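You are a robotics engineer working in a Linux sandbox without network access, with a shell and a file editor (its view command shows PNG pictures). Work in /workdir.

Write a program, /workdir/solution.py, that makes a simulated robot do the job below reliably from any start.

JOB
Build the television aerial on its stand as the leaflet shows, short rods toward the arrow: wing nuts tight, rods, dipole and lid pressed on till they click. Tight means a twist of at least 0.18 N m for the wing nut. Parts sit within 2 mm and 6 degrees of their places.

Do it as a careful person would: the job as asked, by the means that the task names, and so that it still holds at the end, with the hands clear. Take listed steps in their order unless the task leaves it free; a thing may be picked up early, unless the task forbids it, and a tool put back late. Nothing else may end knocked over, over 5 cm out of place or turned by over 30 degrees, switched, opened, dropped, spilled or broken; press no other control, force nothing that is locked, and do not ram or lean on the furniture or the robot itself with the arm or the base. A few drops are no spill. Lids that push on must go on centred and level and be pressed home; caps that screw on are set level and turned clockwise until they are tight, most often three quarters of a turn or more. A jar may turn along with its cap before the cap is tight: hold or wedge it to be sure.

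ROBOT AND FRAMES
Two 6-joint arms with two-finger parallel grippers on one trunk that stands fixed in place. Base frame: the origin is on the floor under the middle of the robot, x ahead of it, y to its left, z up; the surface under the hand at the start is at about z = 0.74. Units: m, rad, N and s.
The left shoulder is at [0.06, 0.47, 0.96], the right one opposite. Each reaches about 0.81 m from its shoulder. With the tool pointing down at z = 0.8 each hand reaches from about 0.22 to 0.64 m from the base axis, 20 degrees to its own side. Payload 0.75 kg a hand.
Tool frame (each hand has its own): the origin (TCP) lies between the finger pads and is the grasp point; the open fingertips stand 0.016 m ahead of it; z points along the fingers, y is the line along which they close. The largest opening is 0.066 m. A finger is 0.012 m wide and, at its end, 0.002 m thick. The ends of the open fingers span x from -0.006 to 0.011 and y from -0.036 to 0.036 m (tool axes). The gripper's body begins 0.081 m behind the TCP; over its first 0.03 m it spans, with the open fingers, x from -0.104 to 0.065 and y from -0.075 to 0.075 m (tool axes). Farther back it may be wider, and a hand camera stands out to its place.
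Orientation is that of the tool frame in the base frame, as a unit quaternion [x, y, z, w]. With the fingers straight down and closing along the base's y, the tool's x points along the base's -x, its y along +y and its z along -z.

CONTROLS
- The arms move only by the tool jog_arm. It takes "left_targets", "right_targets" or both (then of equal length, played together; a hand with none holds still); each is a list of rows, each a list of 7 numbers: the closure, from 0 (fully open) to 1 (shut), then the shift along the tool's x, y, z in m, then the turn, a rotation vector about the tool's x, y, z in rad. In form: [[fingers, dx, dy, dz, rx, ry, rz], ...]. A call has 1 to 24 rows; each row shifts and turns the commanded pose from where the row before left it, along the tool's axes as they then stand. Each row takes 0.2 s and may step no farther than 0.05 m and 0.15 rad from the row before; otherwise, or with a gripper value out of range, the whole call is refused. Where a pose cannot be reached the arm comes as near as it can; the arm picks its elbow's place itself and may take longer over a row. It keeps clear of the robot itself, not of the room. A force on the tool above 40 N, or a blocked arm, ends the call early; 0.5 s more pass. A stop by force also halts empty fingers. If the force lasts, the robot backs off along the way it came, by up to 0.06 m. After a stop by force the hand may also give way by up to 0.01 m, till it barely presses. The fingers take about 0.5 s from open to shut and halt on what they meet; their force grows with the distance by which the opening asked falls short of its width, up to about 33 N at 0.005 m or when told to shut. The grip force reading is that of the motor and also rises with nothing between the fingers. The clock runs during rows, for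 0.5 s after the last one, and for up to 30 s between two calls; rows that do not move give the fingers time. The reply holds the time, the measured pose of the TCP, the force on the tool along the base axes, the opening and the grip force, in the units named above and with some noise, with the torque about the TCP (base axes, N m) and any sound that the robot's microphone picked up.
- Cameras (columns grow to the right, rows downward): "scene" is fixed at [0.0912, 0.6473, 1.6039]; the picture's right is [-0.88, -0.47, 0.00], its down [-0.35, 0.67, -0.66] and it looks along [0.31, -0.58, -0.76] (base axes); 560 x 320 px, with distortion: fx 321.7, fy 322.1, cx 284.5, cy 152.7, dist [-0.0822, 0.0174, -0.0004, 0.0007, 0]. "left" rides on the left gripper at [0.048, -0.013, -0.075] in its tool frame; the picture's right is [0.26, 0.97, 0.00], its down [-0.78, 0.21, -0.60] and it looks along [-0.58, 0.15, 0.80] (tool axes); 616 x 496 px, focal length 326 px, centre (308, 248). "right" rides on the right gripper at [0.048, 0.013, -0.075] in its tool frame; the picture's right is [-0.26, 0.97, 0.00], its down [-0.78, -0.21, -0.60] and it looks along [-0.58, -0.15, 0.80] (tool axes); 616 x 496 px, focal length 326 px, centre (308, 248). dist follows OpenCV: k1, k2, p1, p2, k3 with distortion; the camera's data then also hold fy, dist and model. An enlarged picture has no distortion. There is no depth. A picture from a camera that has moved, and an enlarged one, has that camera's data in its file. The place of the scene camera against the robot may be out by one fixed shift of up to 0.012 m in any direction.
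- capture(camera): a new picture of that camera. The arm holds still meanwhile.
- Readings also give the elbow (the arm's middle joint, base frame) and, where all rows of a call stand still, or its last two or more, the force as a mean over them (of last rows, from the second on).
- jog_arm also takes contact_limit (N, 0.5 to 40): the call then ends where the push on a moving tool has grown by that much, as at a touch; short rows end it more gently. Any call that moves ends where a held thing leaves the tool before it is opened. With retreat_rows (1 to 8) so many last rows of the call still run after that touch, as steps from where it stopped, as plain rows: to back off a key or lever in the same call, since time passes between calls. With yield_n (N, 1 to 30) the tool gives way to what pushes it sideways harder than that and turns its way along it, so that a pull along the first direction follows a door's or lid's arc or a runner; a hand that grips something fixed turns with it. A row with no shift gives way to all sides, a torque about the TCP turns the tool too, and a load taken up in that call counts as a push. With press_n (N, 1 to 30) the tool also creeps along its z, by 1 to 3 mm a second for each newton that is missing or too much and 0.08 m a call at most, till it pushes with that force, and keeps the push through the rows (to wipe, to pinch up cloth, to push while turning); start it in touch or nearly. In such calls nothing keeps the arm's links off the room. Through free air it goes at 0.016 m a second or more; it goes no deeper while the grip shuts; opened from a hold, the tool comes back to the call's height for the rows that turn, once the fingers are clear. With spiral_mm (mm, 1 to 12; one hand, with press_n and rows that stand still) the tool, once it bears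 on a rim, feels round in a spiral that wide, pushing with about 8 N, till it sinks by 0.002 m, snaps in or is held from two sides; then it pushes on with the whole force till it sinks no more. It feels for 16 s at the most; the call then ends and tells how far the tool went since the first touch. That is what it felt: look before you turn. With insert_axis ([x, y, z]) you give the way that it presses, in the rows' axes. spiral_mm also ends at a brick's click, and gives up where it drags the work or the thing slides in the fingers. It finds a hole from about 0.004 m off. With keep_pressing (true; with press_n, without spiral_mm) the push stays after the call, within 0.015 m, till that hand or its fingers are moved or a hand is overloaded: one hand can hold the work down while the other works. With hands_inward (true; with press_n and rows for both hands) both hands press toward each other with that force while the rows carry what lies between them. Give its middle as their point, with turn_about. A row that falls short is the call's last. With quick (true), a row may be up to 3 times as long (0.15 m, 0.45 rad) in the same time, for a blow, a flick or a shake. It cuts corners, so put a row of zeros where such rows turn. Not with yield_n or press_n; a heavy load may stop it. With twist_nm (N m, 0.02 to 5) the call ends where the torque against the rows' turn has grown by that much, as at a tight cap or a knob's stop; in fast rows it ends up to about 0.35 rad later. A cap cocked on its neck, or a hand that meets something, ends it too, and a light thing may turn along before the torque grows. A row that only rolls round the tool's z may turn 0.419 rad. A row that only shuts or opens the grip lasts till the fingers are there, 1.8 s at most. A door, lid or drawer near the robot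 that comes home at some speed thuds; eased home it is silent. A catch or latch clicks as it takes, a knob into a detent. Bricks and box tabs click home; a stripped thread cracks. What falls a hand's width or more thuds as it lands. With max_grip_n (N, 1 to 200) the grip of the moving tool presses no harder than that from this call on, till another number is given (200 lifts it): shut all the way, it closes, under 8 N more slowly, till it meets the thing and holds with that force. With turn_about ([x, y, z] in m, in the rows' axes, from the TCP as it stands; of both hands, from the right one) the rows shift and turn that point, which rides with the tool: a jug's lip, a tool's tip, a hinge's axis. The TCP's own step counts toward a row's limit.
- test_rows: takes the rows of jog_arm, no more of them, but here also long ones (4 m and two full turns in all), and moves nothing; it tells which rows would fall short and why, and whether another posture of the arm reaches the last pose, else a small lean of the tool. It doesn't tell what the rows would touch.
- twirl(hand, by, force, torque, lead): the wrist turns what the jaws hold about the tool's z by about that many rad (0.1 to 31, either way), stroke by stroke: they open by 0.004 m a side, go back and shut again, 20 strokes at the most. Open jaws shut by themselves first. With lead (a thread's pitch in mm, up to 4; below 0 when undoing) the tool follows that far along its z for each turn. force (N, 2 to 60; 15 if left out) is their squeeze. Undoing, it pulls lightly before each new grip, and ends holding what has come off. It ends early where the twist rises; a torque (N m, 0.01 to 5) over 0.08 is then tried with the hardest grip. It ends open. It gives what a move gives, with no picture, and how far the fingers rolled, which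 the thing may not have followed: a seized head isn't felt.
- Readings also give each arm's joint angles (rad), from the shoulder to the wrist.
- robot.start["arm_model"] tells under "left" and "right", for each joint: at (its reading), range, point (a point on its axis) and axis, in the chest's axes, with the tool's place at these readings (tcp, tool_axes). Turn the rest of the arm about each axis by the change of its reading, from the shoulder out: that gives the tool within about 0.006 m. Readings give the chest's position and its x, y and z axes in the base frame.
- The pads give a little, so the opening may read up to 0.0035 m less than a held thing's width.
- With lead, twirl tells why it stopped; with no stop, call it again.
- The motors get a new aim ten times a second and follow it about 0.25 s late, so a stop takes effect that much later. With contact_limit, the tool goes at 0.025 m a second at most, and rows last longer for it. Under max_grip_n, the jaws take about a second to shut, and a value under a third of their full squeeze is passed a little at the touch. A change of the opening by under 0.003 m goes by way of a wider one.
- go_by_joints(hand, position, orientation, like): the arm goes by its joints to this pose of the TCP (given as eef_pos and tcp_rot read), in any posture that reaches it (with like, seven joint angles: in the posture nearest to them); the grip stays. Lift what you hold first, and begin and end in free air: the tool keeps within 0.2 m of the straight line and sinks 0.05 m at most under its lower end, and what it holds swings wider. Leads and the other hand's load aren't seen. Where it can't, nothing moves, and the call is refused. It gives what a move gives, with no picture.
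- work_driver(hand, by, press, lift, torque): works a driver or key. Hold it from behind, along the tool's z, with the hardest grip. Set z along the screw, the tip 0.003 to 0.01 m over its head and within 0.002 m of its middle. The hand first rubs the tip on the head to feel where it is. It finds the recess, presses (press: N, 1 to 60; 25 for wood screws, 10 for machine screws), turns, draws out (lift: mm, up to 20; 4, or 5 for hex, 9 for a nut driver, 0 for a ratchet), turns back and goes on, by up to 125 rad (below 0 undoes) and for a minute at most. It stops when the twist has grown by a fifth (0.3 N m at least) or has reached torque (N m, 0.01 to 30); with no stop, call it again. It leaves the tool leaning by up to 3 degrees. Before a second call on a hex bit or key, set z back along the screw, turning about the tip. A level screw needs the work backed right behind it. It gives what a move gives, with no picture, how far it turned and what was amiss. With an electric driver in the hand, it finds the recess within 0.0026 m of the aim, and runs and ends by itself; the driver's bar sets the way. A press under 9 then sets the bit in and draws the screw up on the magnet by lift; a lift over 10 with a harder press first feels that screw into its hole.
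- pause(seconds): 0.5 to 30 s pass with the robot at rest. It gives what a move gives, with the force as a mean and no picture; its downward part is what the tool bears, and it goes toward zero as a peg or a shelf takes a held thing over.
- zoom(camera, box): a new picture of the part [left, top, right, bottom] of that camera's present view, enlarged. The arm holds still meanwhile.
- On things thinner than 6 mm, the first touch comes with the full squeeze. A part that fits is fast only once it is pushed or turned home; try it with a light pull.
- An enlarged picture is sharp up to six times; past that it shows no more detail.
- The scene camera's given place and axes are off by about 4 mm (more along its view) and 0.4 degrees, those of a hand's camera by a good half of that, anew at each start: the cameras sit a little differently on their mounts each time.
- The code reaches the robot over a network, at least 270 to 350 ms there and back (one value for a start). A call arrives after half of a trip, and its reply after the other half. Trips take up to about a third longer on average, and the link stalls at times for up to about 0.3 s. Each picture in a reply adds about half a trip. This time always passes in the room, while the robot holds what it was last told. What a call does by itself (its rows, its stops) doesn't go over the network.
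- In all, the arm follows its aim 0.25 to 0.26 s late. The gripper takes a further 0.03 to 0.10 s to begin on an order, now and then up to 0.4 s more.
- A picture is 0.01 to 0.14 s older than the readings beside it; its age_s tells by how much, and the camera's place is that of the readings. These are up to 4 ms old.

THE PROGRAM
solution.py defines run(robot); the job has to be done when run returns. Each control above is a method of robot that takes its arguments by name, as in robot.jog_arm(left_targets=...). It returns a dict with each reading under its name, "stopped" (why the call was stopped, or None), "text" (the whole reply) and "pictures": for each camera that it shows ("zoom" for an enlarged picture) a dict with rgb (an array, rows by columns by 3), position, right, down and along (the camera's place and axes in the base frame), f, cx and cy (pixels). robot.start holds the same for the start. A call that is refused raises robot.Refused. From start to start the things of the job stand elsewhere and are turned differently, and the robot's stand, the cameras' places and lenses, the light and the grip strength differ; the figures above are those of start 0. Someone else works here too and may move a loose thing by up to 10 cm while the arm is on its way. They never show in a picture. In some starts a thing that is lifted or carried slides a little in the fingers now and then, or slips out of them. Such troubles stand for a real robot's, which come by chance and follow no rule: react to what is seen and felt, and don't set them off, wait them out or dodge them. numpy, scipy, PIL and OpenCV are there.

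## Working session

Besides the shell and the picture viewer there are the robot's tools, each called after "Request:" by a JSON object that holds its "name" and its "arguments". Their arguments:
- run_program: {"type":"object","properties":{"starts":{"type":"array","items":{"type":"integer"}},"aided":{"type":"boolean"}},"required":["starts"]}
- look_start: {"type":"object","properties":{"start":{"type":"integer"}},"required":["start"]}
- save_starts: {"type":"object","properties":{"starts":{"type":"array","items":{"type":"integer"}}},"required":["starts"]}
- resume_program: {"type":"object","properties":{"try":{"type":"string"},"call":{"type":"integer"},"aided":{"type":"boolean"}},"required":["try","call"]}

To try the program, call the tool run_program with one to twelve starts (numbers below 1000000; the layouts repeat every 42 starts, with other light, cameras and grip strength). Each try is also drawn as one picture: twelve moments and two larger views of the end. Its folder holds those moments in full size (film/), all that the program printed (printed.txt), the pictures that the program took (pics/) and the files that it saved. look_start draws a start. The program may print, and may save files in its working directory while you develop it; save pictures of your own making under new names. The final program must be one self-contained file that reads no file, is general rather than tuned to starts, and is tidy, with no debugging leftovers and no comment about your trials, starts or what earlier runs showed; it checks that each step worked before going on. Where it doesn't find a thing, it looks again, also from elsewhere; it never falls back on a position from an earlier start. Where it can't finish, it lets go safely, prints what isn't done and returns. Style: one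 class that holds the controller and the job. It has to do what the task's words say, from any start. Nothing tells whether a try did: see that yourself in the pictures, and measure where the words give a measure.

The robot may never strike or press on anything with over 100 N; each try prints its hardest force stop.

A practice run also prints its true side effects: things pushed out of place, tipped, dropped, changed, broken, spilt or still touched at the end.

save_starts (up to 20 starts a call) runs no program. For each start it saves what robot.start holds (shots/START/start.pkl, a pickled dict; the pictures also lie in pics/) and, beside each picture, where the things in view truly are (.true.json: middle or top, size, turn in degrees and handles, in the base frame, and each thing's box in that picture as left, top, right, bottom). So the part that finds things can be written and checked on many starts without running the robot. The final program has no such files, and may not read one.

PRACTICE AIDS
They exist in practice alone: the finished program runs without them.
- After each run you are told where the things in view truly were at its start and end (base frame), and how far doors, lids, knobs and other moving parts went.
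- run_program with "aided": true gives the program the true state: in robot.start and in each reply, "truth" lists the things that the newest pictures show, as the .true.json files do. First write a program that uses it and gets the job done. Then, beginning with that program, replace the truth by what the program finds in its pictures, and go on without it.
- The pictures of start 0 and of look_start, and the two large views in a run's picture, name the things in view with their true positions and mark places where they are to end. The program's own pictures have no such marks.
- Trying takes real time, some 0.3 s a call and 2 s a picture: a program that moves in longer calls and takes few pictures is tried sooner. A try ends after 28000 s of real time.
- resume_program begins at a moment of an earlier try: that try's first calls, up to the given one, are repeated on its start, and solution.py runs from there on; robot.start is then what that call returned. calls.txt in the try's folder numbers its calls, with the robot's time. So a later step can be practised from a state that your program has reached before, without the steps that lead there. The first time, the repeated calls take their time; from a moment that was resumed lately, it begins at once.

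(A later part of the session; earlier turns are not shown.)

```bash
cd /workdir; sed -n 1,420p src/i_job.py
```

```text
    # ---- taking and setting down
    def look(self, view, names, **slacks):
        """Fits the named parts in a view. Returns those that were found."""
        if set(names) & {'stand', *self.mounted}:
            self.locate_work(view)
        return [name for name in names if self.locate(view, name, slacks.get(name))]

    def neighbours(self, point, reach, without=()):
        """The parts within reach of a point, the nearest first."""
        gaps = {name: distance(SHAPES[kind], move(inv(T), point[None]), reach) for name, (kind, T) in self.layout().items() if name not in without}
        return sorted((name for name in gaps if gaps[name] < reach), key=gaps.get)

    def widest(self, T, least, points):
        """The widest opening of the fingers that leaves them room at T."""
        return next((width for width in (OPENING, 0.05, 0.036) if width > least and hand_room(T, width, points) > 0.006), least)

    def holds(self, hand):
        return self.width(hand) > 0.004

    def take(self, name, way):
        """Picks a part up, unless it turns out to lie otherwise than was thought."""
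        hand, planned, kind = way.hand, self.pose(name), self.nodes[name].kind
        self.park(OTHER[hand])
        goal = lambda back=0.0: backed(self.pose(name) @ way.G, back)
        self.travel(hand, self.joints_for(hand, goal(0.048)), self.widest(goal(0.048), way.opening, self.obstacles(self.layout())))
        self.loosen(name, spread(1, 1, 0.5, 1, 1, 2))
        view = self.picture(hand)
        self.look(view, self.neighbours(planned[:3, 3], 0.07, [name])[:3])
        rod, view.free = kind in ROD_LENGTHS, ~silhouette(view, self.blockers(view, [name]))
        found = self.locate(view, name, spread(8, 8, 4, 3, 8, 3) if rod else spread(8, 8, 4, 8, 8, 8))
        log('   likeness', name, found and (round(found.score, 2), round(likeness(view, kind, found.C), 2)))  # dev
        if not found or found.score * max(likeness(view, kind, found.C), 0.18 * rod) < 0.08:
            self.refuted.append((kind, planned[:3, 3]))
            return self.forget(name)
        if rod and self.wavered < 2:
            self.check_roll(view, name)
        self.ground(name)
        change = offset(planned, self.pose(name))
        log('take', name, hand, 'change', mm(change), 'opening', round(way.opening, 3), 'lean', round(lean(goal()) / DEG), way.groping)  # dev
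        if (norm(change[3:]) > 15 * DEG or self.joints_for(hand, goal(), -0.02) is None
                or fingertips_low(goal(), way.opening) < max(lowest(SHAPES[kind], self.pose(name)), TABLE) - 0.0015
                or hand_room(goal(), way.opening, self.obstacles(self.layout(), name)) < -0.0005):
            return
        self.glide(hand, goal(0.018), closure=1 - way.opening / OPENING)
        self.loosen(name, spread(0.5, 0.5, 0.2, 0.5, 0.5, 1))
        if not self.look(self.picture(hand), [name], **{name: spread(4, 4, 2, 4, 4, 4)}):
            self.forget(name)
            raise RuntimeError(f'the {name} is not to be seen from close by')
        self.glide(hand, goal(0.008))
        self.settle(hand, goal(0.008), 0.0015)
        self.glide(hand, goal())
        log('   grasp error', mm(offset(goal(), self.pose(hand))))  # dev
        if way.groping:
            self.press(hand, 5, lambda: False, 3)
            self.relax(hand)
        self.grasp(hand, name, way)

    def grasp(self, hand, name, way):
        """Shuts the fingers on a part, slowly if they meet it at a slant, lifts it a little and looks how it is held."""
        if way.skew != (0, 0) and not (self.nodes[name].kind == 'nut' and way.grip.fits):
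            for width in np.arange(way.opening - 0.008, way.grip.width, -0.005):
                self.set_fingers(hand, width)
        self.set_fingers(hand, 0)
        state(self, hand, 'gripped')  # dev
        self.grip[hand], self.clarity, self.wavered, gripped = way.grip, 0, 0, self.pose(hand)
        self.attach(name, hand)
        self.squeeze(name, way.grip)
        if -0.005 < self.width(hand) - way.grip.width < 0.0025:
            self.glide(hand, lifted(gripped, 0.008))
            self.check_hold(hand)
            if self.find_load(self.picture(hand), spread(4, 4, 4, 6, 6, 6)):
                self.chances = self.chances if self.sits_well(hand) else 0
                return
            self.glide(hand, gripped)
        self.refuted += [(self.nodes[name].kind, self.pose(name)[:3, 3])] * (not self.holds(hand))
        self.let_go(hand, way.opening)
        self.forget(name)
        way.grip.cost += 1
        raise RuntimeError(f'the fingers have missed the {name}')

    def squeeze(self, name, grip):
        """Takes in that the jaws have turned and centred the part. They do not turn a nut about its round hub."""
        node, hub = self.nodes[name], self.nodes[name].kind == 'nut' and grip.width == HUB
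        line = unit(np.array([0, 1, 0]) - node.T[:3, 2] * node.T[1, 2]) if hub else node.T[:3, :3] @ grip.G[:3, 1]
        node.T = turned(node.T, np.cross(line, [0, 1, 0]), PAD)
        node.T[1, 3] -= move(node.T @ grip.G, PAD)[1]
        self.loosen(name, spread(0.8, 0.8, 0.8, 3, 3, 12 if hub else 3))

    def sits_well(self, hand):
        """Whether the held part lies between the fingers about as its grip has it."""
        grip, G = self.grip[hand], inv(self.nodes[self.load(hand)].T)
        deeper = fingertips_low(grip.G, grip.width) - fingertips_low(G, grip.width)
        log('   in hand', round(math.acos(min(G[2, :3] @ grip.G[2, :3], 1)) / DEG), 'deeper', round(deeper * 1e3, 1))  # dev
        return G[2, :3] @ grip.G[2, :3] > math.cos(20 * DEG) and -0.006 < deeper < grip.spare

    def let_go(self, hand, width, parent=None):
        """Opens the fingers that far and draws them back."""
        name = self.load(hand)
        self.relax(hand, HOLD_DOWN * bool(parent and self.clicked))
        self.attach(name, parent)
        self.loosen(name, spread(1, 1, 1.5, 2, 2, 2))
        self.set_fingers(hand, min(width, OPENING))
        self.glide(hand, backed(self.pose(hand), 0.04))

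    def check_hold(self, hand):
        if not self.holds(hand):
            raise RuntimeError(f'the {self.load(hand)} has slipped out')

    def find_load(self, view, slack):
        """Fits the held part in a view, though it may have slid or turned between the pads. True if it was found."""
        name = self.load(view.hand)
        self.swivel(view.hand, 2 * DEG)
        found = self.match(view, name, slack, 8)
        if not found or found.score < 0.7 * self.clarity:
            self.swivel(view.hand, 20 * DEG)
            slack = spread(10, 10, 10, 12, 12, 12)
        found = self.locate(view, name, slack)
        self.clarity = found.score if found else 0
        return bool(found)

    def sight(self, hand, others, slack):
        """Takes a picture of the held part and of the parts it goes on. Returns the view if it shows the first of those."""
        view = self.picture(hand)
        if self.load(hand) and not self.find_load(view, slack):
            self.chances = 0
            raise RuntimeError(f'the {self.load(hand)} is not to be seen in the fingers')
        return view if others[0] in self.look(view, others) else None

    def foresight(self, view, T, others):
        """How far the place below the fingers would be left in doubt by a view like this one with the tool at T."""
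        hand, layout, below = view.hand, self.layout(), shift(*move(T, PAD)[:2], self.pose(others[0])[2, 3])
        eye, H = inv(T @ self.nodes[hand + ' camera'].T), np.diag(1 / spread(3, 3, 3, 1, 1, 1) ** 2)
        places = {name: eye @ (T @ self.nodes[name].T if name == self.load(hand) else U) for name, (_, U) in layout.items()}
        for name in others:
            shape, C = SHAPES[layout[name][0]], places[name]
            bodies = view.fingers + [(SHAPES[layout[other][0]], U) for other, U in places.items() if other != name]
            s = samples(view, shape, C, overlapping(view, shape, C, bodies), 110)
            if len(s.p) >= 10:
                J = image_edges(view, C, s)[2] @ adjoint(inv(below) @ layout[name][1])
                H += J.T @ (J * (0.2 * s.w)[:, None])
        return math.sqrt(np.diag(np.linalg.inv(H))[:2].max())

    def vantages(self, hand, T, others):
        """Poses of the tool near T from which to look past the held part at those below, the best first."""
        if self.load(hand) == 'boom':
            return [T @ shift(y=y) for y in (0.03, -0.03, 0) if self.joints_for(hand, T @ shift(y=y), 0.02) is not None]
        view, points, options = self.view_of(hand, self.robot.start['pictures'][hand]), self.surroundings(hand), []
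        for x, y, z in itertools.product((0, 0.03, -0.03), (0, 0.03, -0.03), (0, 0.025)):
            U = shift(*rz(heading(T @ frame(DOWN))) @ [x, y, z]) @ T
            q = self.joints_for(hand, U, 0.02)
            column = [q] + [self.joints_for(hand, lifted(U, height)) for height in (0.03, 0.06)]
            if q is not None and (not (x or y or z) or all(self.clearance(hand, c, points) > 0.008 for c in column if c is not None)):
                options.append((self.foresight(view, U, others) + 0.006 * norm([x, y, z]), U))
        log('   vantages', [(round(c * 1e3, 2), (1e3 * (U - T)[:3, 3]).round().tolist()) for c, U in sorted(options, key=lambda o: o[0])[:4]], 'plain', round(options[0][0] * 1e3, 2))  # dev
        return [U for _, U in sorted(options, key=lambda option: option[0])[:3]]

    def hover(self, hand, goal, heights, others):
        """Brings a held part over its goal, looking on the way down, and from the side if it hides what lies below."""
        name, heights, seen = self.load(hand), [h for h in heights if self.joints_for(hand, goal(h), 0.02) is not None], False
        if not heights:
            raise RuntimeError(f'the place for the {name} is out of reach')
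        for T in self.vantages(hand, goal(heights[0]), others):
            self.travel(hand, self.joints_for(hand, T))
            self.check_hold(hand)
            seen = self.sight(hand, others, spread(6, 6, 6, 8, 8, 8)) or seen
            log('   doubt', mm(self.doubt(name, others[0])))  # dev
            if seen and name != 'boom' and self.doubt(name, others[0])[:2].max() < 0.0008:
                break
        if not seen:
            self.shifted = True
            raise RuntimeError(f'the {others[0]} is not where it was')
        if norm((goal(heights[0]) - self.pose(hand))[:3, 3]) > 0.012:
            self.travel(hand, self.joints_for(hand, goal(heights[0])))
        for above, height in zip(heights, heights[1:]):
            if norm((goal(above) - self.pose(hand))[:2, 3]) > 0.002:
                self.glide(hand, goal(above))
            self.glide(hand, goal(height))
            self.check_hold(hand)
            self.sight(hand, others, spread(3, 3, 3, 5, 5, 5))

    def set_down(self, hand):
        """Sets the held part down on its stage, or on the best free place. Unless it surely stands there, it has to be found anew."""
        name, stage, width, step = self.load(hand), self.stage, self.grip[hand].width, self.step()
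        kind, now = self.nodes[name].kind, self.obstacles(self.layout(), name)
        stands = stage is not None and tilt(inv(stage.T) @ stage.lands) < 0.05 and tilt(stage.lands) < 0.1
        self.stage, self.chances = None, 0
        if stage is None:
            seatings = self.seatings(step, self.pose(step.on), now) if step.kind == kind else []
            stage = self.staging(kind, hand, inv(self.nodes[name].T), width, now, now, seatings)
        if stage is None:
            raise RuntimeError(f'there is no free place for the {name}')
        goal = lambda height: lifted(stage.T, height) @ inv(self.nodes[name].T)
        self.travel(hand, self.joints_for(hand, goal(0.015)))
        self.check_hold(hand)
        seen = self.find_load(self.picture(hand), spread(6, 6, 6, 8, 8, 8))
        log('SET DOWN', name, seen, stands, brief(stage.T), 'lean', round(lean(goal(0)) / DEG))  # dev
        if self.joints_for(hand, goal(0), -0.02) is None or lowest(BODY, goal(0)) < MAT + 0.002 or hand_room(goal(0), width, now) < -0.002:
            raise RuntimeError(f'the {name} has turned in the fingers')
        gap = max(MAT - 0.001 - fingertips_low(goal(0), width), 0 if seen else 0.008)
        self.glide(hand, goal(gap + 0.004))
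        self.glide(hand, goal(gap - 0.002), 0.003)
        self.let_go(hand, width + 0.008)
        self.transfers += 1
        if stands and not gap:
            self.nodes[name].T = frame(rz(heading(self.pose(name))), (*self.pose(name)[:2, 3], stage.lands[2, 3]))
        else:
            self.forget(name)

    # ---- screwing
    def stroke(self, hand, middle, end, width, **options):
        """Sets the fingers and then rolls them about their middle to that angle. Returns why that was stopped, if it was.

        Only open fingers are brought back on their line: what holds others off it would fling them the other way."""
        start = offset(middle, self.pose(hand))[5]
        path = [self.eased(hand, self.q[hand] - np.eye(6)[5] * SIDE[hand] * (angle - start), rolled(middle, angle), [0, 2, 3, 4, 5])
                for angle in np.linspace(start, end, int(abs(end - start) / 0.4) + 2)]
        aims = [self.aim[hand]] + self.aims_along(hand, path[1:], None if self.width(hand) > CLEAR - 0.005 else path[0])
        return self.jog(hand, aims, 1 - width / OPENING, quick=True, **options)

    def twist(self, hand):
        """The torque with which the wrist turns clockwise."""
        return -float(self.pose(hand)[:3, 2] @ self.reply[hand + '_ft_torque'])

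    def find_nut(self, view, name, step):
        """Looks for a nut on its stud. Returns how far it is above its seat, or None."""
        seat, fits, doubt = lifted(step.seats[0], -step.thread), [], spread(0.8, 0.8, 2.5, 1, 1, 12)
        for height, yaw in itertools.product((0.001, 0.0045), np.arange(6) * np.pi / 6):
            T = seat @ frame(rz(yaw), (0, 0, height))
            self.add(name, step.on, T, doubt)
            fits.append((self.match(view, name, tries=0), T))
        found, T = max(fits, key=lambda item: item[0].score if item[0] else 0)
        self.add(name, step.on, T, doubt)
        return offset(seat, self.nodes[name].T)[2] if found and self.locate(view, name, tries=0) else None

    def spin(self, hand, name, middle):
        """Turns a nut by its wings, half a turn a stroke. True if it has become tight.

        The more the fingers lean, the wider they have to be so that neither gets in between the wings."""
        angle = lambda: offset(middle, self.pose(hand))[5]
        astray = lambda: norm(offset(rolled(middle, angle()), self.pose(hand))[:2])
        self.stroke(hand, middle, wrap(heading(inv(middle) @ self.pose(name) @ frame(DOWN)), np.pi), CLEAR)
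        for k in range(22):
            if angle() > STROKE / 2 - 0.3:
                self.stroke(hand, middle, angle() - STROKE, CLEAR)
                state(self, hand, f'   back off {mm(offset(rolled(middle, angle()), self.pose(hand)))}')  # dev
            stopped = self.stroke(hand, middle, STROKE / 2, DRIVE + 0.01 * math.sin(lean(middle)), twist_nm=0.25)
            state(self, hand, f'stroke {k} twist {self.twist(hand):.2f} off {mm(offset(rolled(middle, angle()), self.pose(hand)))}')  # dev
            while stopped and 'torque' in stopped and angle() < STROKE / 2 + 0.1 and astray() < 0.006:
                self.stroke(hand, middle, angle() + 0.11, CLENCH)
                state(self, hand, f'tighten twist {self.twist(hand):.2f} at {angle():.2f} off {mm(offset(rolled(middle, angle()), self.pose(hand)))}')  # dev
                if self.twist(hand) > 0.4:
                    return True
            if astray() > 0.007:
                break
        return False

    def leant(self, hand, T, pivot):
        """The pose T, leant about a pivot toward the shoulder as far as need be to reach it."""
        poses = [turned(T, k * DEG * unit(np.cross(UP, SHOULDER[hand] - pivot)), pivot) for k in range(12)]
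        return next((U for U in poses if all(self.joints_for(hand, backed(rolled(U, 0), back), 0.05) is not None for back in (0, 0.03))), T)

    def screw(self, name, step):
        """Screws a nut that sits on its stud down till it is tight. False if it has come off."""
        seat, tight, misses = lambda: (self.pose(step.on) @ lifted(step.seats[0], -step.thread))[:3, 3], False, 0
        others = self.fixture(step, seat())
        ways = [turning_way(hand, seat(), self.obstacles(self.layout(), name)) for hand in HANDS]
        if not any(ways):
            raise RuntimeError(f'there is no room to turn the {name}')
        way = min(filter(None, ways), key=lambda way: way.cost)
        hand, planned = way.hand, seat()
        log('SCREW', name, hand, 'cost', round(way.cost, 1), 'room', round(way.room * 1e3, 1), 'lean', round(lean(way.T) / DEG))  # dev
        middle = lambda: self.leant(hand, shift(*(seat() - planned)) @ way.T, seat() + WINGS * UP)
        goal = lambda back=0.0: backed(rolled(middle(), 0), back)
        self.park(OTHER[hand])
        for _ in range(7):
            self.travel(hand, self.joints_for(hand, goal(0.03) @ frame(rz((0, 1.3, -1.3)[misses]))), CLEAR)
            self.loosen('stand', 3 * SLIDING)
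            view = self.sight(hand, others, None)
            if view is None:
                self.shifted = True
                raise RuntimeError(f'the {step.on} is not where it was')
            height = self.find_nut(view, name, step)
            log('NUT', name, height and round(height * 1e3, 1), tight); show_truth(self, hand, 'nut', 'stand')  # dev
            misses = misses + 1 if height is None else 0
            if misses > 2 and not tight:
                self.forget(name)
            if misses > 2 or (tight and not misses and height < 0.0035):
                return tight
            if misses:
                continue
            self.glide(hand, goal(0.012))
            self.look(self.picture(hand), others + [name])
            self.glide(hand, goal(0.003))
            self.settle(hand, goal(0.003), 0.001)
            self.glide(hand, goal())
            log('   middle', round(lean(middle()) / DEG), self.q[hand].round(2))  # dev
            tight = self.spin(hand, name, middle())
            self.relax(hand)
            self.set_fingers(hand, CLEAR)
            self.ease(hand, backed(self.pose(hand), 0.025), [0, 1, 3, 4, 5])
        raise RuntimeError(f'the {name} does not get tight')

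    # ---- mounting
    def fixture(self, step, point):
        """The parts by which the place of a step is told."""
        near = [name for name in self.neighbours(point, 0.05) if name in self.mounted or name == 'stand']
        return [step.on] + [name for name in near if name != step.on][:3]

    def lower(self, hand, goal, height, step):
        """Lowers a held part bit by bit until it bears on something, clicks or is as low as it may go.

        Near a touch the shoulder does it: whether that sticks or slips, the part stays on its line. Once the part
        is guided by what it goes on, it is not steered any more."""
        stalls, free = 0, True
        while stalls < 3 and height() > step.floor:
            before = height()
            free = free and not stalls and before > step.first - 0.001
            target = lambda z: goal(z) if free else lifted(self.pose(hand), z - before)
            if 0.005 < before < step.first - 0.006:
                self.glide(hand, target(max(before - 0.009, 0.002)))
            else:
                self.ease(hand, target(min(before - 0.003, max(step.first - 0.002, before - 0.005))), [1, 3, 4, 5])
            state(self, hand, f'lower {mm(offset(goal(0) @ self.nodes[self.load(hand)].T, self.pose(self.load(hand))))}')  # dev
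            stalls = stalls + 1 if before - height() < 0.001 else 0
            if self.bearing(hand) > 7 or self.clicked:
                return

    def press(self, hand, limit, done, count=9):
        """Presses down harder and harder, up to a limit, until it is done."""
        for _ in range(count):
            if done() or self.bearing(hand) > limit:
                return
            self.push(hand, 4)
            state(self, hand, 'push')  # dev

    def entered(self, step, height, drop):
        """Whether a part is in its place, by its height over the seat and by how much lower it has got than when it was blocked."""
        if self.clicked or step.kind in STRADDLING:
            return self.clicked
        return (step.first < 0.007 and drop > 0.0023) or (not step.thread and height < min(0.6 * step.first, 0.004))

    def next_peck(self, step, pecks):
        """Where beside its seat to try a part next. Legs first feel across the boom; once they are astride, the pin feels along it."""
        if step.kind in STRADDLING:
            astride = [k for k, peck in enumerate(pecks) if peck.height < step.first - 0.003]
            across, since = (pecks[astride[-1]].aside[1], len(pecks) - 1 - astride[-1]) if astride else (0, len(pecks))
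            return np.array([SWEEP[len(astride)], across + SWEEP[since]])
        pecks = pecks[bool(step.thread):]
        deepest = min(pecks, key=lambda peck: peck.level, default=None)
        found = step.first < 0.007 and any(peck.level - deepest.level > 0.0023 for peck in pecks)
        return PECKS[len(pecks)] + (deepest.at if found else 0)

    def insert(self, hand, step, seat, others):
        """Brings a part that hovers over its seat down on it. Where it is blocked, it tries the places round about.

        A nut drops so little that it is first set beside the hole, to feel how high the stud is."""
        name, tip, pecks, self.clicked = self.load(hand), self.tip(hand), [], False
        place = lambda: offset(self.pose(step.on) @ seat, self.pose(name))
        height = lambda: place()[2]
        for _ in PECKS:
            feeling = step.thread and not pecks
            aside = 0.005 * (inv(self.pose(step.on) @ seat) @ self.pose(hand))[:2, 1] if feeling else self.next_peck(step, pecks)
            goal = lambda z: self.pose(step.on) @ seat @ shift(*aside, z) @ inv(self.nodes[name].T)
            self.settle(hand, goal(step.first + 0.005), 0.001 if feeling else 0.0005)
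            self.lower(hand, goal, height, step)
            if step.kind in STRADDLING and height() < step.first - 0.003:
                self.press(hand, step.force, lambda: self.clicked or height() < step.floor)
            pecks.append(Rec(aside=aside, level=move(forward(hand, self.q[hand]), tip)[2], at=place()[:2], height=height()))
            drop = max(peck.level for peck in pecks) - pecks[-1].level
            log('PECK', name, aside * 1e3, mm(place()), self.clicked, round(drop * 1e3, 1)); len(pecks) % 3 or show_truth(self, hand, step.kind, above=0.8, fresh=True)  # dev
            if self.entered(step, height(), drop):
                return
            if step.kind not in ('balun', 'lid', *STRADDLING) and drop < 0.0005 and abs(height() - step.first) < 0.005:
                D = self.relative(name, step.on)[0]
                self.tie(name, step.on, lifted(D, step.first - height()), spread(1e3, 1e3, 0.5 if step.thread else 1.5, 1e3, 1e3, 1e3))
            self.rise(hand, step, seat, others)
        raise RuntimeError(f'the {name} does not go on')

    def rise(self, hand, step, seat, others):
        """Lifts a part that was blocked off its place, and looks at both again."""
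        name = self.load(hand)
        self.relax(hand)
        self.glide(hand, lifted(self.pose(hand), step.first + 0.008 - min(offset(self.pose(step.on) @ seat, self.pose(name))[2], step.first)))
        self.check_hold(hand)
        self.glide(hand, self.pose(step.on) @ seat @ shift(z=step.first + 0.006) @ inv(self.nodes[name].T))
        self.loosen('stand', SLIDING / 2)
        self.loosen(name, spread(0.3, 0.3, 0.3, 1, 1, 0.5))
        self.swivel(hand, 4 * DEG)
        self.sight(hand, others, spread(3, 3, 3, 5, 5, 5))
        if not self.sits_well(hand):
            raise RuntimeError(f'the {name} has shifted in the fingers')

    def mount(self, hand, step):
        """Puts the held part on its seat and lets go of it."""
        name, width = self.load(hand), self.grip[hand].width
        others, points = self.fixture(step, (self.pose(step.on) @ step.seats[0])[:3, 3]), self.obstacles(self.layout(), name)
        cost, seat = seat_option(hand, inv(self.nodes[name].T), width, step, self.pose(step.on), points)
        log('mount', name, hand, 'cost', round(cost, 1), others)  # dev
        if cost == np.inf:
            cost, seat = seat_option(hand, self.grip[hand].G, width, step, self.pose(step.on), points)
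        goal = lambda height: lifted(self.pose(step.on) @ seat, height) @ inv(self.nodes[name].T)
        self.loosen('stand', SLIDING)
        tight = distance(SHAPES[step.kind], move(inv(lifted(self.pose(step.on) @ seat, step.first + 0.025)), points)) < 0.01
        self.hover(hand, goal, [step.first + more for more in [0.055] * tight + [0.025, 0.007]], others)
        log('   doubt', mm(self.doubt(name, step.on)), 'lean', round(lean(self.pose(hand)) / DEG), 'room', hand_room(goal(0), width, self.obstacles(self.layout(), name)), 'in hand', mm(offset(inv(self.grip[hand].G), self.nodes[name].T)))  # dev
        self.checkpoint('hover ' + name)  # dev
        self.chances = 0
        if (not self.sits_well(hand) or self.joints_for(hand, goal(0), -0.02) is None
                or hand_room(goal(0), width, self.obstacles(self.layout(), name)) < -0.004):
            raise RuntimeError(f'the {name} sits badly in the fingers')
        self.insert(hand, step, seat, others)
        self.placed, self.nodes[name].seat = Rec(name=name, hand=hand, presses=0), seat
        rooms = {gap: hand_room(self.pose(hand), width + gap, self.obstacles(self.layout(), name)) for gap in (0.018, 0.013, 0.008)}
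        self.let_go(hand, width + next(gap for gap in rooms if rooms[gap] > min(rooms[0.008] - 0.0005, 0.003)), step.on)
        self.set_fingers(hand, self.widest(self.pose(hand), self.width(hand), self.obstacles(self.layout())))
        self.checkpoint('set ' + name)  # dev

    def fast(self):
        """Whether the part that was last put on has clicked, and none has popped off."""
```

```bash
cd /workdir; sed -n 420,630p src/i_job.py
```

```text
        """Whether the part that was last put on has clicked, and none has popped off."""
        return self.clicked and self.unlatched(1) <= 0

    def off_seat(self, view, name, step):
        """How far off its seat a view shows a part, or None. It is also sought farther away, but cannot lie below its seat."""
        seat = self.nodes[name].seat
        self.loosen('stand', 2 * SLIDING)
        self.add(name, step.on, seat, spread(1, 1, 2, 2, 2, 2))
        self.look(view, self.fixture(step, self.pose(name)[:3, 3]))
        for slack in (spread(4, 4, 6, 6, 6, 6), None):
            self.add(name, step.on, seat, spread(1, 1, 2, 2, 2, 2))
            found = self.locate(view, name, slack)
            if offset(seat, self.nodes[name].T)[2] > -0.002:
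                break
        return offset(seat, self.nodes[name].T) if found else None

    def seated(self, name, step, hand):
        """Looks whether a part sits on its seat: with the hand that is over it, if there is one, and if need be from other sides.

        The balun's shiny can is hard to measure, but its pocket leaves it little play."""
        views, place = [self.picture(hand)] if hand else [], (self.pose(step.on) @ self.nodes[name].seat)[:3, 3]
        aside, above, turn_limit = (0.008, 0.01, 12) if step.kind == 'balun' else (0.0022, 0.007, 6) if step.clicks else (0.003, 0.005, 6)
        for k in range(3):
            if len(views) <= k:
                self.look_down(views, place, 0.18)
            off = self.off_seat(views[k], name, step) if len(views) > k else None
            log('PLACED', name, off is not None, off is not None and mm(off), self.clicked, self.unlatched(1)); show_truth(self, hand, step.kind, above=0.8)  # dev
            if step.clicks and self.fast():
                return True
            if off is not None:
                return norm(off[:2]) < aside and off[2] < above and norm(off[3:]) < turn_limit * DEG
        self.forget(name)
        return False

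    @contextlib.contextmanager
    def touching(self, name, way, others, force):
        """Brings the hand to a part and shuts the fingers; afterwards they let go of it, pressing down with that force."""
        hand, goal = way.hand, lambda back=0.0: backed(self.pose(name) @ way.G, back)
        self.park(OTHER[hand])
        self.travel(hand, self.joints_for(hand, goal(0.035)), self.widest(goal(0.035), way.opening, self.obstacles(self.layout())))
        self.look(self.picture(hand), others + [name])
        self.set_fingers(hand, way.opening)
        self.glide(hand, goal(0.008))
        self.settle(hand, goal(0.008), 0.001)
        self.glide(hand, goal())
        self.set_fingers(hand, 0)
        try:
            yield hand
        finally:
            self.relax(hand, force)
            self.set_fingers(hand, way.opening)
            self.glide(hand, backed(self.pose(hand), 0.04))

    def press_home(self, name, step):
        """Presses on a part that sits on its seat until it clicks."""
        way = pressing_way(step.kind, self.pose(name), self.obstacles(self.layout(), name))
        log('PRESS HOME', name, way and (way.hand, round(way.cost, 1)))  # dev
        if way:
            with self.touching(name, way, self.fixture(step, self.pose(name)[:3, 3]), HOLD_DOWN) as hand:
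                self.press(hand, step.force, self.fast, 12)

    def secure(self, step):
        """Finishes the step whose part was let go on its seat, or notes that the part has come off."""
        name = self.placed.name
        done = self.screw(name, step) if step.thread else self.seated(name, step, self.placed.hand)
        if done and step.clicks and not self.fast():
            self.placed.hand, self.placed.presses = None, self.placed.presses + 1
            self.press_home(name, step)
            done = self.clicked
            if not done and self.placed.presses < (5 if name == 'dipole' else 2):
                return
        self.placed = None
        if not done:
            self.attach(name, None)
            raise RuntimeError(f'the {name} has not stayed on its seat')
        if not step.thread:
            self.tie(name, step.on, self.nodes[name].seat, spread(0.4, 0.4, 0.4, 0.7, 0.7, 0.7))
        self.mounted.append(name)
        self.latched += min(self.unlatched(), 0)
        self.checkpoint('done ' + name)  # dev

    def refasten(self):
        """After a pop, takes up again the step of the next part that may have made it."""
        self.suspects = [name for name in self.suspects if name in self.mounted and self.steps[self.mounted.index(name)].clicks]
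        log('REFASTEN', self.suspects, self.unlatched())  # dev
        if self.suspects:
            index = self.mounted.index(self.suspects.pop(0))
            self.placed, self.clicked = Rec(name=self.mounted.pop(index), hand=None, presses=0), True
            self.steps.insert(len(self.mounted), self.steps.pop(index))
        else:
            self.latched += self.unlatched()

    # ---- the job
    def fetch(self, step):
        """Takes up a part for a step, or one that has to be moved first."""
        name, way = self.best_way(step)
        if way is None:
            self.forget(name)
            raise RuntimeError(f'there is no way to take the {name}')
        log('WAY', name, way.hand, round(way.cost, 1), 'staged' if way.stage else 'direct', way.skew)  # dev
        for other in self.layout() if way.stage is None else ():
            aside = other not in self.mounted + ['stand', name] and self.cleared.count(other) < 6 and self.clearing(other, name)
            if aside:
                name, way = other, aside
                self.cleared.append(other)
                log('CLEARING', name, way.hand, way.skew)  # dev
                break
        self.stage, self.chances = way.stage, 0 if way.stage else 3
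        self.take(name, way)

    def advance(self):
        """Takes the next action toward the step whose turn it is."""
        step, hand = self.step(), next(filter(self.load, HANDS), None)
        if hand and not self.holds(hand):
            self.forget(self.load(hand))
        elif self.shifted:
            self.find_stand()
        elif hand and self.chances:
            self.chances -= 1
            self.mount(hand, step)
        elif hand:
            self.set_down(hand)
        elif self.placed:
            self.secure(step)
        elif self.lost_at is not None or not self.loose(step.kind):
            self.seek(step.kind)
        else:
            self.fetch(step)

    def withdraw(self):
        """Takes each hand away from whatever it may touch: straight up, or else back along the fingers."""
        for hand in HANDS:
            points = self.surroundings(hand)
            room = self.clearance(hand, self.q[hand], points)
            if room < 0.01:
                self.relax(hand)
                for goal in (lifted(self.pose(hand), 0.025), backed(self.pose(hand), 0.025)):
                    q = self.joints_for(hand, goal)
                    if q is not None and self.clearance(hand, q, points) > min(room - 0.0005, 0.005):
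                        self.glide(hand, goal)
                        break

    def attempt(self, action, *arguments):
        """Does an action; after a setback the hands draw back. True if it went well."""
        try:
            action(*arguments)
            return True
        except Exception as setback:
            log('SETBACK', repr(setback), '' if type(setback) is RuntimeError else traceback.format_exc()); show_truth(self, None, 'stand', self.step().kind, fresh=True)  # dev
            if action != self.withdraw:
                self.attempt(self.withdraw)
            return False

    def complete(self):
        """Keeps at the next step until it is done and no click is missing, or it has gone wrong too often."""
        count, setbacks, self.transfers = len(self.mounted), 0, 0
        for _ in range(90):
            if setbacks > PATIENCE or (len(self.mounted) > count and self.unlatched() <= 0):
                break
            setbacks += not self.attempt(self.refasten if len(self.mounted) > count else self.advance)
        return len(self.mounted) > count

    def slide_stand(self, by):
        """Takes the stand by its head and slides it that far along its length."""
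        T = self.pose('stand')
        way = min(transfer_picks('stand', T @ shift(by), self.obstacles(self.layout(), 'stand')),
                  key=lambda way: way.cost + effort(way.hand, T @ way.G))
        with self.touching('stand', way, [], 0) as hand:
            start, self.shifted = self.pose(hand)[:3, 3], True
            for force in range(14, 35, 4):
                rest = (start + by * T[:3, 0] - self.pose(hand)[:3, 3]) * [1, 1, 0]
                if np.sign(by) * rest @ T[:3, 0] > 0.003:
                    ahead = self.lead[hand][0] + self.pressure(hand, force, unit(rest))
                    self.jog(hand, [q + ahead for q in self.line(hand, shift(*rest) @ self.pose(hand), 0.004)])
                    state(self, hand, f'slid {force} {(self.pose(hand)[:3, 3] - start) * 1e3}'); show_truth(self, hand, 'stand', fresh=True)  # dev
            self.nodes['stand'].T = shift(*(self.pose(hand)[:3, 3] - start)[:2]) @ self.pose('stand')

    def prepare(self):
        """Finds the parts and makes room. Of the two nuts on the clamp, the one that is nearer to the robot's middle comes first."""
        self.seek()
        if not self.loose('stand'):
            raise RuntimeError('the stand is not to be found')
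        by = self.room_to_make()
        log('SLIDE', by)  # dev
        if by:
            self.attempt(self.slide_stand, by)
        boom = self.pose('stand') @ self.steps[0].seats[0]
        self.steps[2:4] = sorted(self.steps[2:4], key=lambda step: abs((boom @ step.seats[0])[1, 3]))

    def retire(self, hand):
        """Sets down what the hand still holds and takes it clear of the work."""
        if self.load(hand) and self.holds(hand):
            self.set_down(hand)
        self.park(hand)

    def build(self):
        """Does the steps in their order, and tells what is left undone."""
        if any(self.attempt(self.prepare) for _ in range(3)):
            all(self.complete() for _ in LEAFLET)
        for hand in HANDS:
            any(self.attempt(self.retire, hand) for _ in range(3))
        left = [step.kind for step in self.steps[len(self.mounted):]]
        print('not done: ' + ', '.join(left) if left else 'the aerial is built')
```

```bash
cd /workdir; cat src/f_core.py
```

```text
# ---------------------------------------------------------------- the controller and the job
JOINT_ERRORS = np.array([[0.014, 0.016, 0.02, 0.028, 0.034, 0.034], [0, 0.0015, 0.003, 0.02, 0.02, 0], [0.003] * 6, [0.003] * 6])
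WOBBLE = spread(0.8, 0.8, 0.8, 0.18, 0.18, 0.12)
FIT_NOISE = spread(0.12, 0.12, 0.12, 0.1, 0.1, 0.1)
MAT_NOISE = spread(3, 5, 4, 0.5, 0.5, 0.4)
SAG = np.array([0, 0.025, 0.004, 0, 0.002, 0])
PLAY = np.array([0.0024, 0.019, 0.006, 0.0015, 0.003, 0.0024])
STIFFNESS = np.array([300.0, 530, 300, 100, 130, 30])
SLIDING = spread(1, 1, 0.1, 0.03, 0.03, 0.3)
SIDESTEPS = [far * rz(k * np.pi / 6) @ [1, 0, rise] for far in (0.03, 0.06, 0.1, 0.15) for rise in (0.6, 0.13) for k in range(12)]
SLIDES = [sign * by * MM for by in (16, 26, 36, 44) for sign in (1, -1)]
PECKS = np.array([(0, 0), (0, 0), (0, -1), (0, 1), (-1, 0), (1, 0), (-1, -1), (1, 1), (1, -1), (-1, 1)]) * 1.2 * MM
SWEEP = np.array([0, 0, -1, 1, -2, 2, -3, 3, -1, 1]) * 1.2 * MM
HOLD_DOWN, PATIENCE = 5, 10


class AerialBuilder:
    def __init__(self, robot):
        self.robot, self.reply = robot, robot.start
        self.q = {hand: read_joints(robot.start, hand) for hand in HANDS}
        self.aim = {hand: self.q[hand].copy() for hand in HANDS}
        self.play = {hand: np.zeros(6) for hand in HANDS}
        self.lead = dict.fromkeys(HANDS, (-SAG, np.zeros(6)))
        self.closure, self.grip = dict.fromkeys(HANDS, 0.0), dict.fromkeys(HANDS)
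        self.lens = {hand: inv(read_pose(robot.start, hand)) @ camera_pose(robot.start['pictures'][hand]) for hand in HANDS}
        self.nodes, self.P = {}, np.zeros((0, 0))
        self.steps, self.mounted, self.cleared, self.refuted, self.suspects = list(LEAFLET), [], [], [], []
        self.transfers = self.latched = self.clarity = self.wavered = self.chances = 0
        self.stage = self.placed = self.lost_at = None
        self.shifted = self.clicked = False
        self.add('mat', None, shift(0.48, 0, MAT), spread(50, 80, 0.3, 0.03, 0.03, 0.5))
        for hand in HANDS:
            self.add(hand + ' base', None, frame(None, SHOULDER[hand]), spread(3, 3, 3, 0.35, 0.35, 0.2))
            self.add(hand + ' arm', hand + ' base', None, JOINT_ERRORS.ravel() + 1e-9, hand=hand, errors=np.zeros((4, 6)))
            self.add(hand + ' wrist', hand + ' arm', np.eye(4), spread(1.2, 1.2, 1.2, 0.3, 0.3, 0.5))
            self.add(hand, hand + ' wrist', np.eye(4), WOBBLE)
            self.add(hand + ' camera', hand, self.lens[hand], spread(1.7, 1.7, 3.2, 0.25, 0.25, 0.25))
            self.find_fingers(hand, make_view(robot.start['pictures'][hand]))

    # ---- the filter: a tree of frames with one covariance
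    def add(self, name, parent, T, deviations, **more):
        """Enters a frame, or starts it anew, at T in its parent."""
        size, count = len(self.P), len(deviations)
        at = self.nodes[name].at if name in self.nodes else slice(size, size + count)
        if at.stop > size:
            self.P = np.pad(self.P, (0, count))
        self.P[at], self.P[:, at] = 0, 0
        self.P[at, at] = np.diag(np.square(deviations))
        kept = vars(self.nodes[name]) if name in self.nodes else {'kind': None}
        self.nodes[name] = Rec(**{**kept, 'parent': parent, 'T': T, 'at': at, **more})

    def joint_errors(self, hand, q):
        terms = np.array([np.ones(6), gravity_load(hand, q), np.sin(q), np.cos(q)])
        return (terms * self.nodes[hand + ' arm'].errors).sum(0), terms

    def chain(self, name):
        """A frame's pose in the base frame, and how each entry of the state nudges it."""
        if name is None:
            return np.eye(4), np.zeros((6, len(self.P)))
        node = self.nodes[name]
        T, J = self.chain(node.parent)
        step, own = node.T, np.eye(6)
        if step is None:
            errors, terms = self.joint_errors(node.hand, self.q[node.hand])
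            q = self.q[node.hand] + errors
            step = shift(*-SHOULDER[node.hand]) @ forward(node.hand, q)
            own = np.tile(jacobian(node.hand, q), 4) * terms.ravel()
        J = adjoint(step) @ J
        J[:, node.at] += own
        return T @ step, J

    def pose(self, name):
        node = self.nodes[name]
        if node.T is None:
            return self.chain(name)[0]
        return node.T if node.parent is None else self.pose(node.parent) @ node.T

    def relative(self, name, base):
        (T, J), (B, K) = self.chain(name), self.chain(base)
        D = inv(B) @ T
        return D, J - adjoint(D) @ K

    def doubt(self, name, base=None):
        J = self.relative(name, base)[1]
        return np.sqrt(np.diag(J @ self.P @ J.T))

    def update(self, J, H, pull):
        """Takes in a measurement of the nudge J, given by its information H and information vector."""
        gain = self.P @ J.T @ np.linalg.inv(np.eye(len(H)) + H @ J @ self.P @ J.T)
        change = gain @ pull
        self.P -= gain @ H @ J @ self.P
        self.P = (self.P + self.P.T) / 2
        for node in self.nodes.values():
            if node.T is None:
                node.errors = node.errors + change[node.at].reshape(4, 6)
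            else:
                node.T = nudge(node.T, change[node.at])

    def absorb(self, J, cover, found, noise):
        """Takes in a fit that was made with the prior covariance cover, and may be off by some noise about its middle."""
        A = adjoint(shift(*-found.middle))
        damp = np.linalg.inv(np.eye(6) + found.H @ A @ np.diag(noise ** 2) @ A.T)
        self.update(J, damp @ found.H, damp @ (found.H + np.linalg.inv(cover)) @ found.away)

    def tie(self, name, base, T, deviations):
        """Takes in that a frame lies at T in another, within deviations along T's axes."""
        D, J = self.relative(name, base)
        H = np.diag(1 / np.square(deviations))
        self.update(J, H, H @ offset(D, T))

    def loosen(self, name, deviations):
        at = self.nodes[name].at
        self.P[at, at] += np.diag(np.square(deviations))

    def swivels(self, name, cover):
        """The poses in the tool's frame into which a part may have turned, if it is held."""
        node = self.nodes[name]
        way = adjoint(inv(shift(*-PAD) @ node.T))[4]
        count = min(int(2.5 * math.sqrt(way @ cover @ way) / (3 * DEG)), 14) * (node.parent in HANDS)
        return [turned(node.T, [0, 3 * DEG * k, 0], PAD) for k in range(-count, count + 1) if k]

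    def swivel(self, hand, angle):
        """Takes in that the held part may have turned between the pads by about that angle."""
        node = self.nodes[self.load(hand)]
        way = adjoint(shift(*-PAD) @ node.T)[:, 4] * angle
        self.P[node.at, node.at] += np.outer(way, way)

    def attach(self, name, parent):
        node = self.nodes[name]
        node.T, J = self.relative(name, parent)
        node.parent = parent
        self.P[node.at] = J @ self.P
        self.P[:, node.at] = self.P @ J.T

    def note_joints(self, hand, q):
        """Follows the arm to q; what the model of its errors leaves over fades along the way."""
        node, kept = self.nodes[hand], np.exp(-norm(q - self.q[hand]) / 0.8 - 0.01)
        self.q[hand], node.T = q, nudge(np.eye(4), kept * offset(np.eye(4), node.T))
        self.P[node.at] *= kept
        self.P[:, node.at] *= kept
        self.loosen(hand, WOBBLE * np.sqrt(1 - kept ** 2))

    def joints_for(self, hand, T, margin=0.0):
        """The joint readings at which the tool truly is at T, or None."""
        tool = self.nodes[hand + ' wrist'].T @ self.nodes[hand].T
        q = inverse(hand, shift(*SHOULDER[hand]) @ inv(self.nodes[hand + ' base'].T) @ T @ inv(tool), -0.12)
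        if q is not None:
            q = q - self.joint_errors(hand, q - self.nodes[hand + ' arm'].errors[0])[0]
        return q if q is not None and within_range(q, margin) else None

    # ---- looking
    def width(self, hand):
        return float(self.reply[hand + '_gripper_width'])

    def find_fingers(self, hand, view):
        """Measures the camera's place on the hand by the edges of the fingers."""
        both = assemble([p for s in (-1, 1) for p in finger_shape(s, 500 * self.width(hand))])
        C, J = self.relative(hand, hand + ' camera')
        cover = J @ self.P @ J.T
        found = search(view, both, C, cover)
        if found and found.score > 0.2:
            self.absorb(J, cover, found, FIT_NOISE)

    def picture(self, hand):
        """A new view of the hand's camera."""
        reply = self.robot.capture(camera=hand)
        picture = reply['pictures'][hand]
        self.listen(hand, reply)
        self.note_joints(hand, joints_at(hand, self.q[hand], camera_pose(picture) @ inv(self.lens[hand])))
        return self.view_of(hand, picture)

    def view_of(self, hand, picture):
        view, eye = make_view(picture), inv(self.nodes[hand + ' camera'].T)
        view.hand, view.camera = hand, hand + ' camera'
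        view.q, view.width = self.q[hand].copy(), self.width(hand)  # dev
        view.fingers = [(FINGERS[s], eye @ shift(y=s * self.width(hand) / 2)) for s in (-1, 1)]
        return view

    def blockers(self, view, without=()):
        """The fingers and the parts that may stand in the way of a view."""
        eye = inv(self.pose(view.camera))
        return view.fingers + [(SHAPES[kind], eye @ T) for name, (kind, T) in self.layout().items() if name not in without]

    def match(self, view, name, slack=np.zeros(6), tries=4, riders=()):
        """The best fit in a view of a part, as one body with its riders; or None.

        It is sought where it is known to be, with some more slack for it or for the stand that it is mounted on."""
        (C, J), shape = self.relative(name, view.camera), SHAPES[self.nodes[name].kind]
        if riders:
            bodies = [(SHAPES[self.nodes[other].kind], inv(self.pose(view.camera)) @ self.pose(other)) for other in (name, *riders)]
            shape = joined([(other, inv(C) @ U) for other, U in bodies[:1] + overlapping(view, shape, C, bodies[1:], 1000)])
        play = J[:, self.nodes[self.carrier(name)].at] * slack
        cover = J @ self.P @ J.T + play @ play.T + np.diag(FIT_NOISE ** 2)
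        others = [C @ inv(self.nodes[name].T) @ T for T in self.swivels(name, cover)]
        found = search(view, shape, C, cover, self.blockers(view, (name, *riders)), tries, others)
        self.trace_fit(view, name + '+' * bool(riders), found, found is not None and found.score >= 0.25 and found.odd < 45, slack.any(), shape)  # dev
        if found is None or found.score < 0.25 or found.odd > 45:
            return None
        found.J, found.cover = J, cover
        return found

    def carrier(self, name):
        return 'stand' if name in self.mounted else name

    def locate(self, view, name, slack=None, tries=4, riders=()):
        """Takes in the fit of a part in a view. With slack, a clearly better fit farther away wins. Returns the fit or None."""
        found = self.match(view, name, tries=tries, riders=riders)
        if slack is not None:
            other = self.match(view, name, slack, 8, riders)
            if other and other.score > (0.35 * bool(riders) if not found else (1.12 if found.odd < 12 else 1) * found.score):
                self.loosen(self.carrier(name), slack)
                found = other
        if found:
            far = max(1.0, norm(move(found.C, found.middle)) / 0.13)
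            self.absorb(found.J, found.cover, found, FIT_NOISE * (4 if riders else far))
        return found

    def locate_work(self, view, slack=5 * SLIDING):
        """Takes in the fit of the stand with all that is mounted on it, as it may have been pushed a little."""
        first, *riders = self.mounted + ['stand']
        return self.locate(view, first, slack, riders=riders)

    # ---- moving
    def jog(self, hand, aims, closure=None, **options):
        """Sets the fingers and takes the commanded joints through the given ones. Returns why that was stopped, if it was."""
        if closure is not None:
            self.closure[hand] = float(np.clip(closure, 0, 1))
        stops, last, longest = [], self.aim[hand], spread(140, 140, 140, 24, 24, 24) if options.get('quick') else spread(45, 45, 45, 8, 8, 8)
        for aim in aims:
            step = offset(forward(hand, last), forward(hand, aim)) / longest
            stops += list(np.linspace(last, aim, int(max(norm(step[:3]), norm(step[3:]))) + 2)[1:])
            last = aim
        for k in range(0, len(stops), 24):
            rows, aim, play, T = [], self.aim[hand], self.play[hand], forward(hand, self.aim[hand])
            for q in stops[k:k + 24]:
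                step = offset(T, forward(hand, q)).round(4)
                rows.append([self.closure[hand], *step.tolist()])
                T = nudge(T, step)
                q = joints_at(hand, q, T)
                aim, play = q, np.clip(play + q - aim, -PLAY, PLAY)
            self.note_reply(hand, self.robot.jog_arm(**{hand + '_targets': rows}, **options))
            self.aim[hand], self.play[hand] = aim, play
            stopped = self.check_progress(hand)
            if stopped:
                return stopped
        return None

    def note_reply(self, moved, reply):
        """Takes in the readings after a hand has moved."""
        self.reply = reply
        for hand in HANDS:
            q = read_joints(reply, hand)
            if hand == moved or norm(q - self.q[hand]) > 0.003:
                self.note_joints(hand, q)
        self.listen(moved, reply)

    def check_progress(self, hand):
        """Why a move was stopped, if it was. An arm that lags is given time to catch up."""
        stopped, lagging = self.reply['stopped'], lambda: np.abs(self.q[hand] - self.aim[hand])[:5].max() > 0.08
        if stopped and 'now the measured one' in stopped:
            self.aim[hand], self.lead[hand] = self.q[hand].copy(), (-SAG, np.zeros(6))
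        elif lagging():
            self.note_reply(hand, self.robot.pause(seconds=1))
            if lagging():
                log('   RESYNC', hand, (self.q[hand] - self.aim[hand]).round(3))  # dev
                self.aim[hand], self.lead[hand] = self.q[hand] - SAG, (-SAG, np.zeros(6))
                return stopped or 'the arm has not followed'
        return stopped

    def listen(self, hand, reply):
        """Counts the parts that click on and pop off. A lid holds faster than the dipole under it."""
        for sound in re.findall('snap|click|pop', reply['text'].partition('heard')[2].partition('\n')[0]):
            self.latched = max(self.latched + (-1 if sound == 'pop' else 1), 0)
            self.clicked = sound != 'pop' or (self.clicked and self.step().kind == 'lid')
            if sound == 'pop':
                near = self.neighbours(move(self.pose(hand), PAD), 1.0, ['lid'])
                self.suspects = [other for name in near for other in [name] + ['lid'] * (name == 'dipole')]

    def step(self):
        return self.steps[min(len(self.mounted), len(self.steps) - 1)]

    def unlatched(self, more=0):
        """How many of the mounted parts, with so many more, lack their click."""
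        return sum(step.clicks for step in self.steps[:len(self.mounted) + more]) - self.latched

    def aims_along(self, hand, path, start=None):
        """What to command so that the joints follow a path, from a start or from where they are, in spite of the play
        that friction leaves them."""
        aims, aim, play, last = [], self.aim[hand], self.play[hand], self.q[hand] if start is None else start
        for q in path:
            take_up = (np.sign(q - last) * PLAY - play) * np.minimum(np.abs(q - last) / 0.0015, 1)
            if abs(take_up[1]) > 0.012:
                aims.append(aim + 0.8 * take_up)
            aim, play, last = aim + take_up + q - last, play + take_up, q
            aims.append(aim)
        return aims

    def line(self, hand, goal, pace):
        """Joint readings along the straight line from the tool's true pose to the goal."""
        start = self.pose(hand)
        way = offset(start, goal)
        count = int(np.ceil(max(norm(way[:3]) / pace, norm(way[3:]) / 0.08, 1e-6)))
        return self.through(hand, [nudge(start, way * (k + 1) / count) for k in range(count)])

    def through(self, hand, poses):
        """Joint readings for true poses of the tool.

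        The shoulder has the most friction: where it would turn only slightly, the other joints stand in for it."""
        path = [self.joints_for(hand, T, -0.04) for T in poses]
        if any(q is None for q in path):
            raise RuntimeError('the place is out of reach')
        if np.abs(np.array(path)[:, 1] - self.q[hand][1]).max() < 0.014:
            for q in path:
                J = np.diag([1, 1, 1, 0.01, 0.01, 0.01]) @ adjoint(shift(*PAD)) @ jacobian(hand, q)
                q += np.insert(np.linalg.lstsq(np.delete(J, 1, 1), J[:, 1], rcond=None)[0], 1, -1) * (q[1] - self.q[hand][1])
        return path

    def follow(self, hand, path, closure=None, **options):
        """Takes the joints along a path; False if the move was stopped."""
        return not self.jog(hand, self.aims_along(hand, path), closure, **options)

    def glide(self, hand, goal, pace=0.012, closure=None, **options):
        """Moves the tool straight to its goal, pace metres a row."""
        return self.follow(hand, self.line(hand, goal, pace), closure, **options)

    def set_fingers(self, hand, width):
        self.jog(hand, [self.aim[hand]], 1 - width / OPENING)

    def eased(self, hand, q, goal, joints):
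        """The readings q, changed a little in those joints alone to take the foot of the load, or the fingertips, to where the goal has them."""
        T, q = self.tool_at(hand, q), q.copy()
        W = np.diag([1, 1, 1 if min(joints) < 3 else 0.01, 0.01, 0.01, 0.1]) @ adjoint(frame(T[:3, :3].T)) @ adjoint(shift(*self.tip(hand)))
        q[joints] += np.linalg.lstsq((W @ jacobian(hand, q))[:, joints], W @ offset(T, goal), rcond=None)[0]
        return q

    def ease(self, hand, goal, joints):
        return self.follow(hand, [self.eased(hand, self.q[hand], goal, joints)])

    def tip(self, hand):
        return self.nodes[self.load(hand)].T[:3, 3] if self.load(hand) else PAD

    def settle(self, hand, goal, tolerance=0.0005):
        """Corrects what the last move left over sideways. The wrist does it, for it has the least friction."""
        for _ in range(4):
            self.note_lead(hand)
            error = move(goal, self.tip(hand)) - move(self.pose(hand), self.tip(hand))
            log('   settle', (error * 1e3).round(1), mm(offset(self.pose(hand), goal))[3:])  # dev
            if norm(error[:2]) < tolerance:
                return
            if norm(error[:2]) < 0.004:
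                self.ease(hand, goal, [3, 4, 5])
            else:
                self.glide(hand, lifted(goal, -max(error[2], 0)))

    def bearing(self, hand):
        """The force with which the hand presses down."""
        return self.reply[hand + '_force'][2]

    def pressure(self, hand, force, way=-UP):
        """By how much the motors have to aim beyond the joints to press that way with that force, so that the tool does not slide sideways."""
        return jacobian(hand, self.q[hand])[:3].T @ (force * way @ self.pose(hand)[:3, :3]) / STIFFNESS

    def push(self, hand, force):
        self.jog(hand, [self.aim[hand] + self.pressure(hand, force * share) for share in (0.5, 1)])

    def note_lead(self, hand):
        """Notes how far the aim of the motors lies from the joints while the hand touches nothing."""
        self.lead[hand] = self.aim[hand] - self.q[hand] - 0.7 * self.play[hand], 0.3 * self.play[hand]

    def relax(self, hand, force=0):
        """Takes the aim of the motors back to where they only carry the arm, and press down with that force."""
        for _ in range(2):
            aim = self.q[hand] + self.lead[hand][0] + self.pressure(hand, force)
            self.jog(hand, [(self.aim[hand] + aim) / 2, aim])
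            self.play[hand] = self.lead[hand][1]
            state(self, hand, '   relaxed')  # dev
            if abs(self.bearing(hand) - force) < 6:
                return
```

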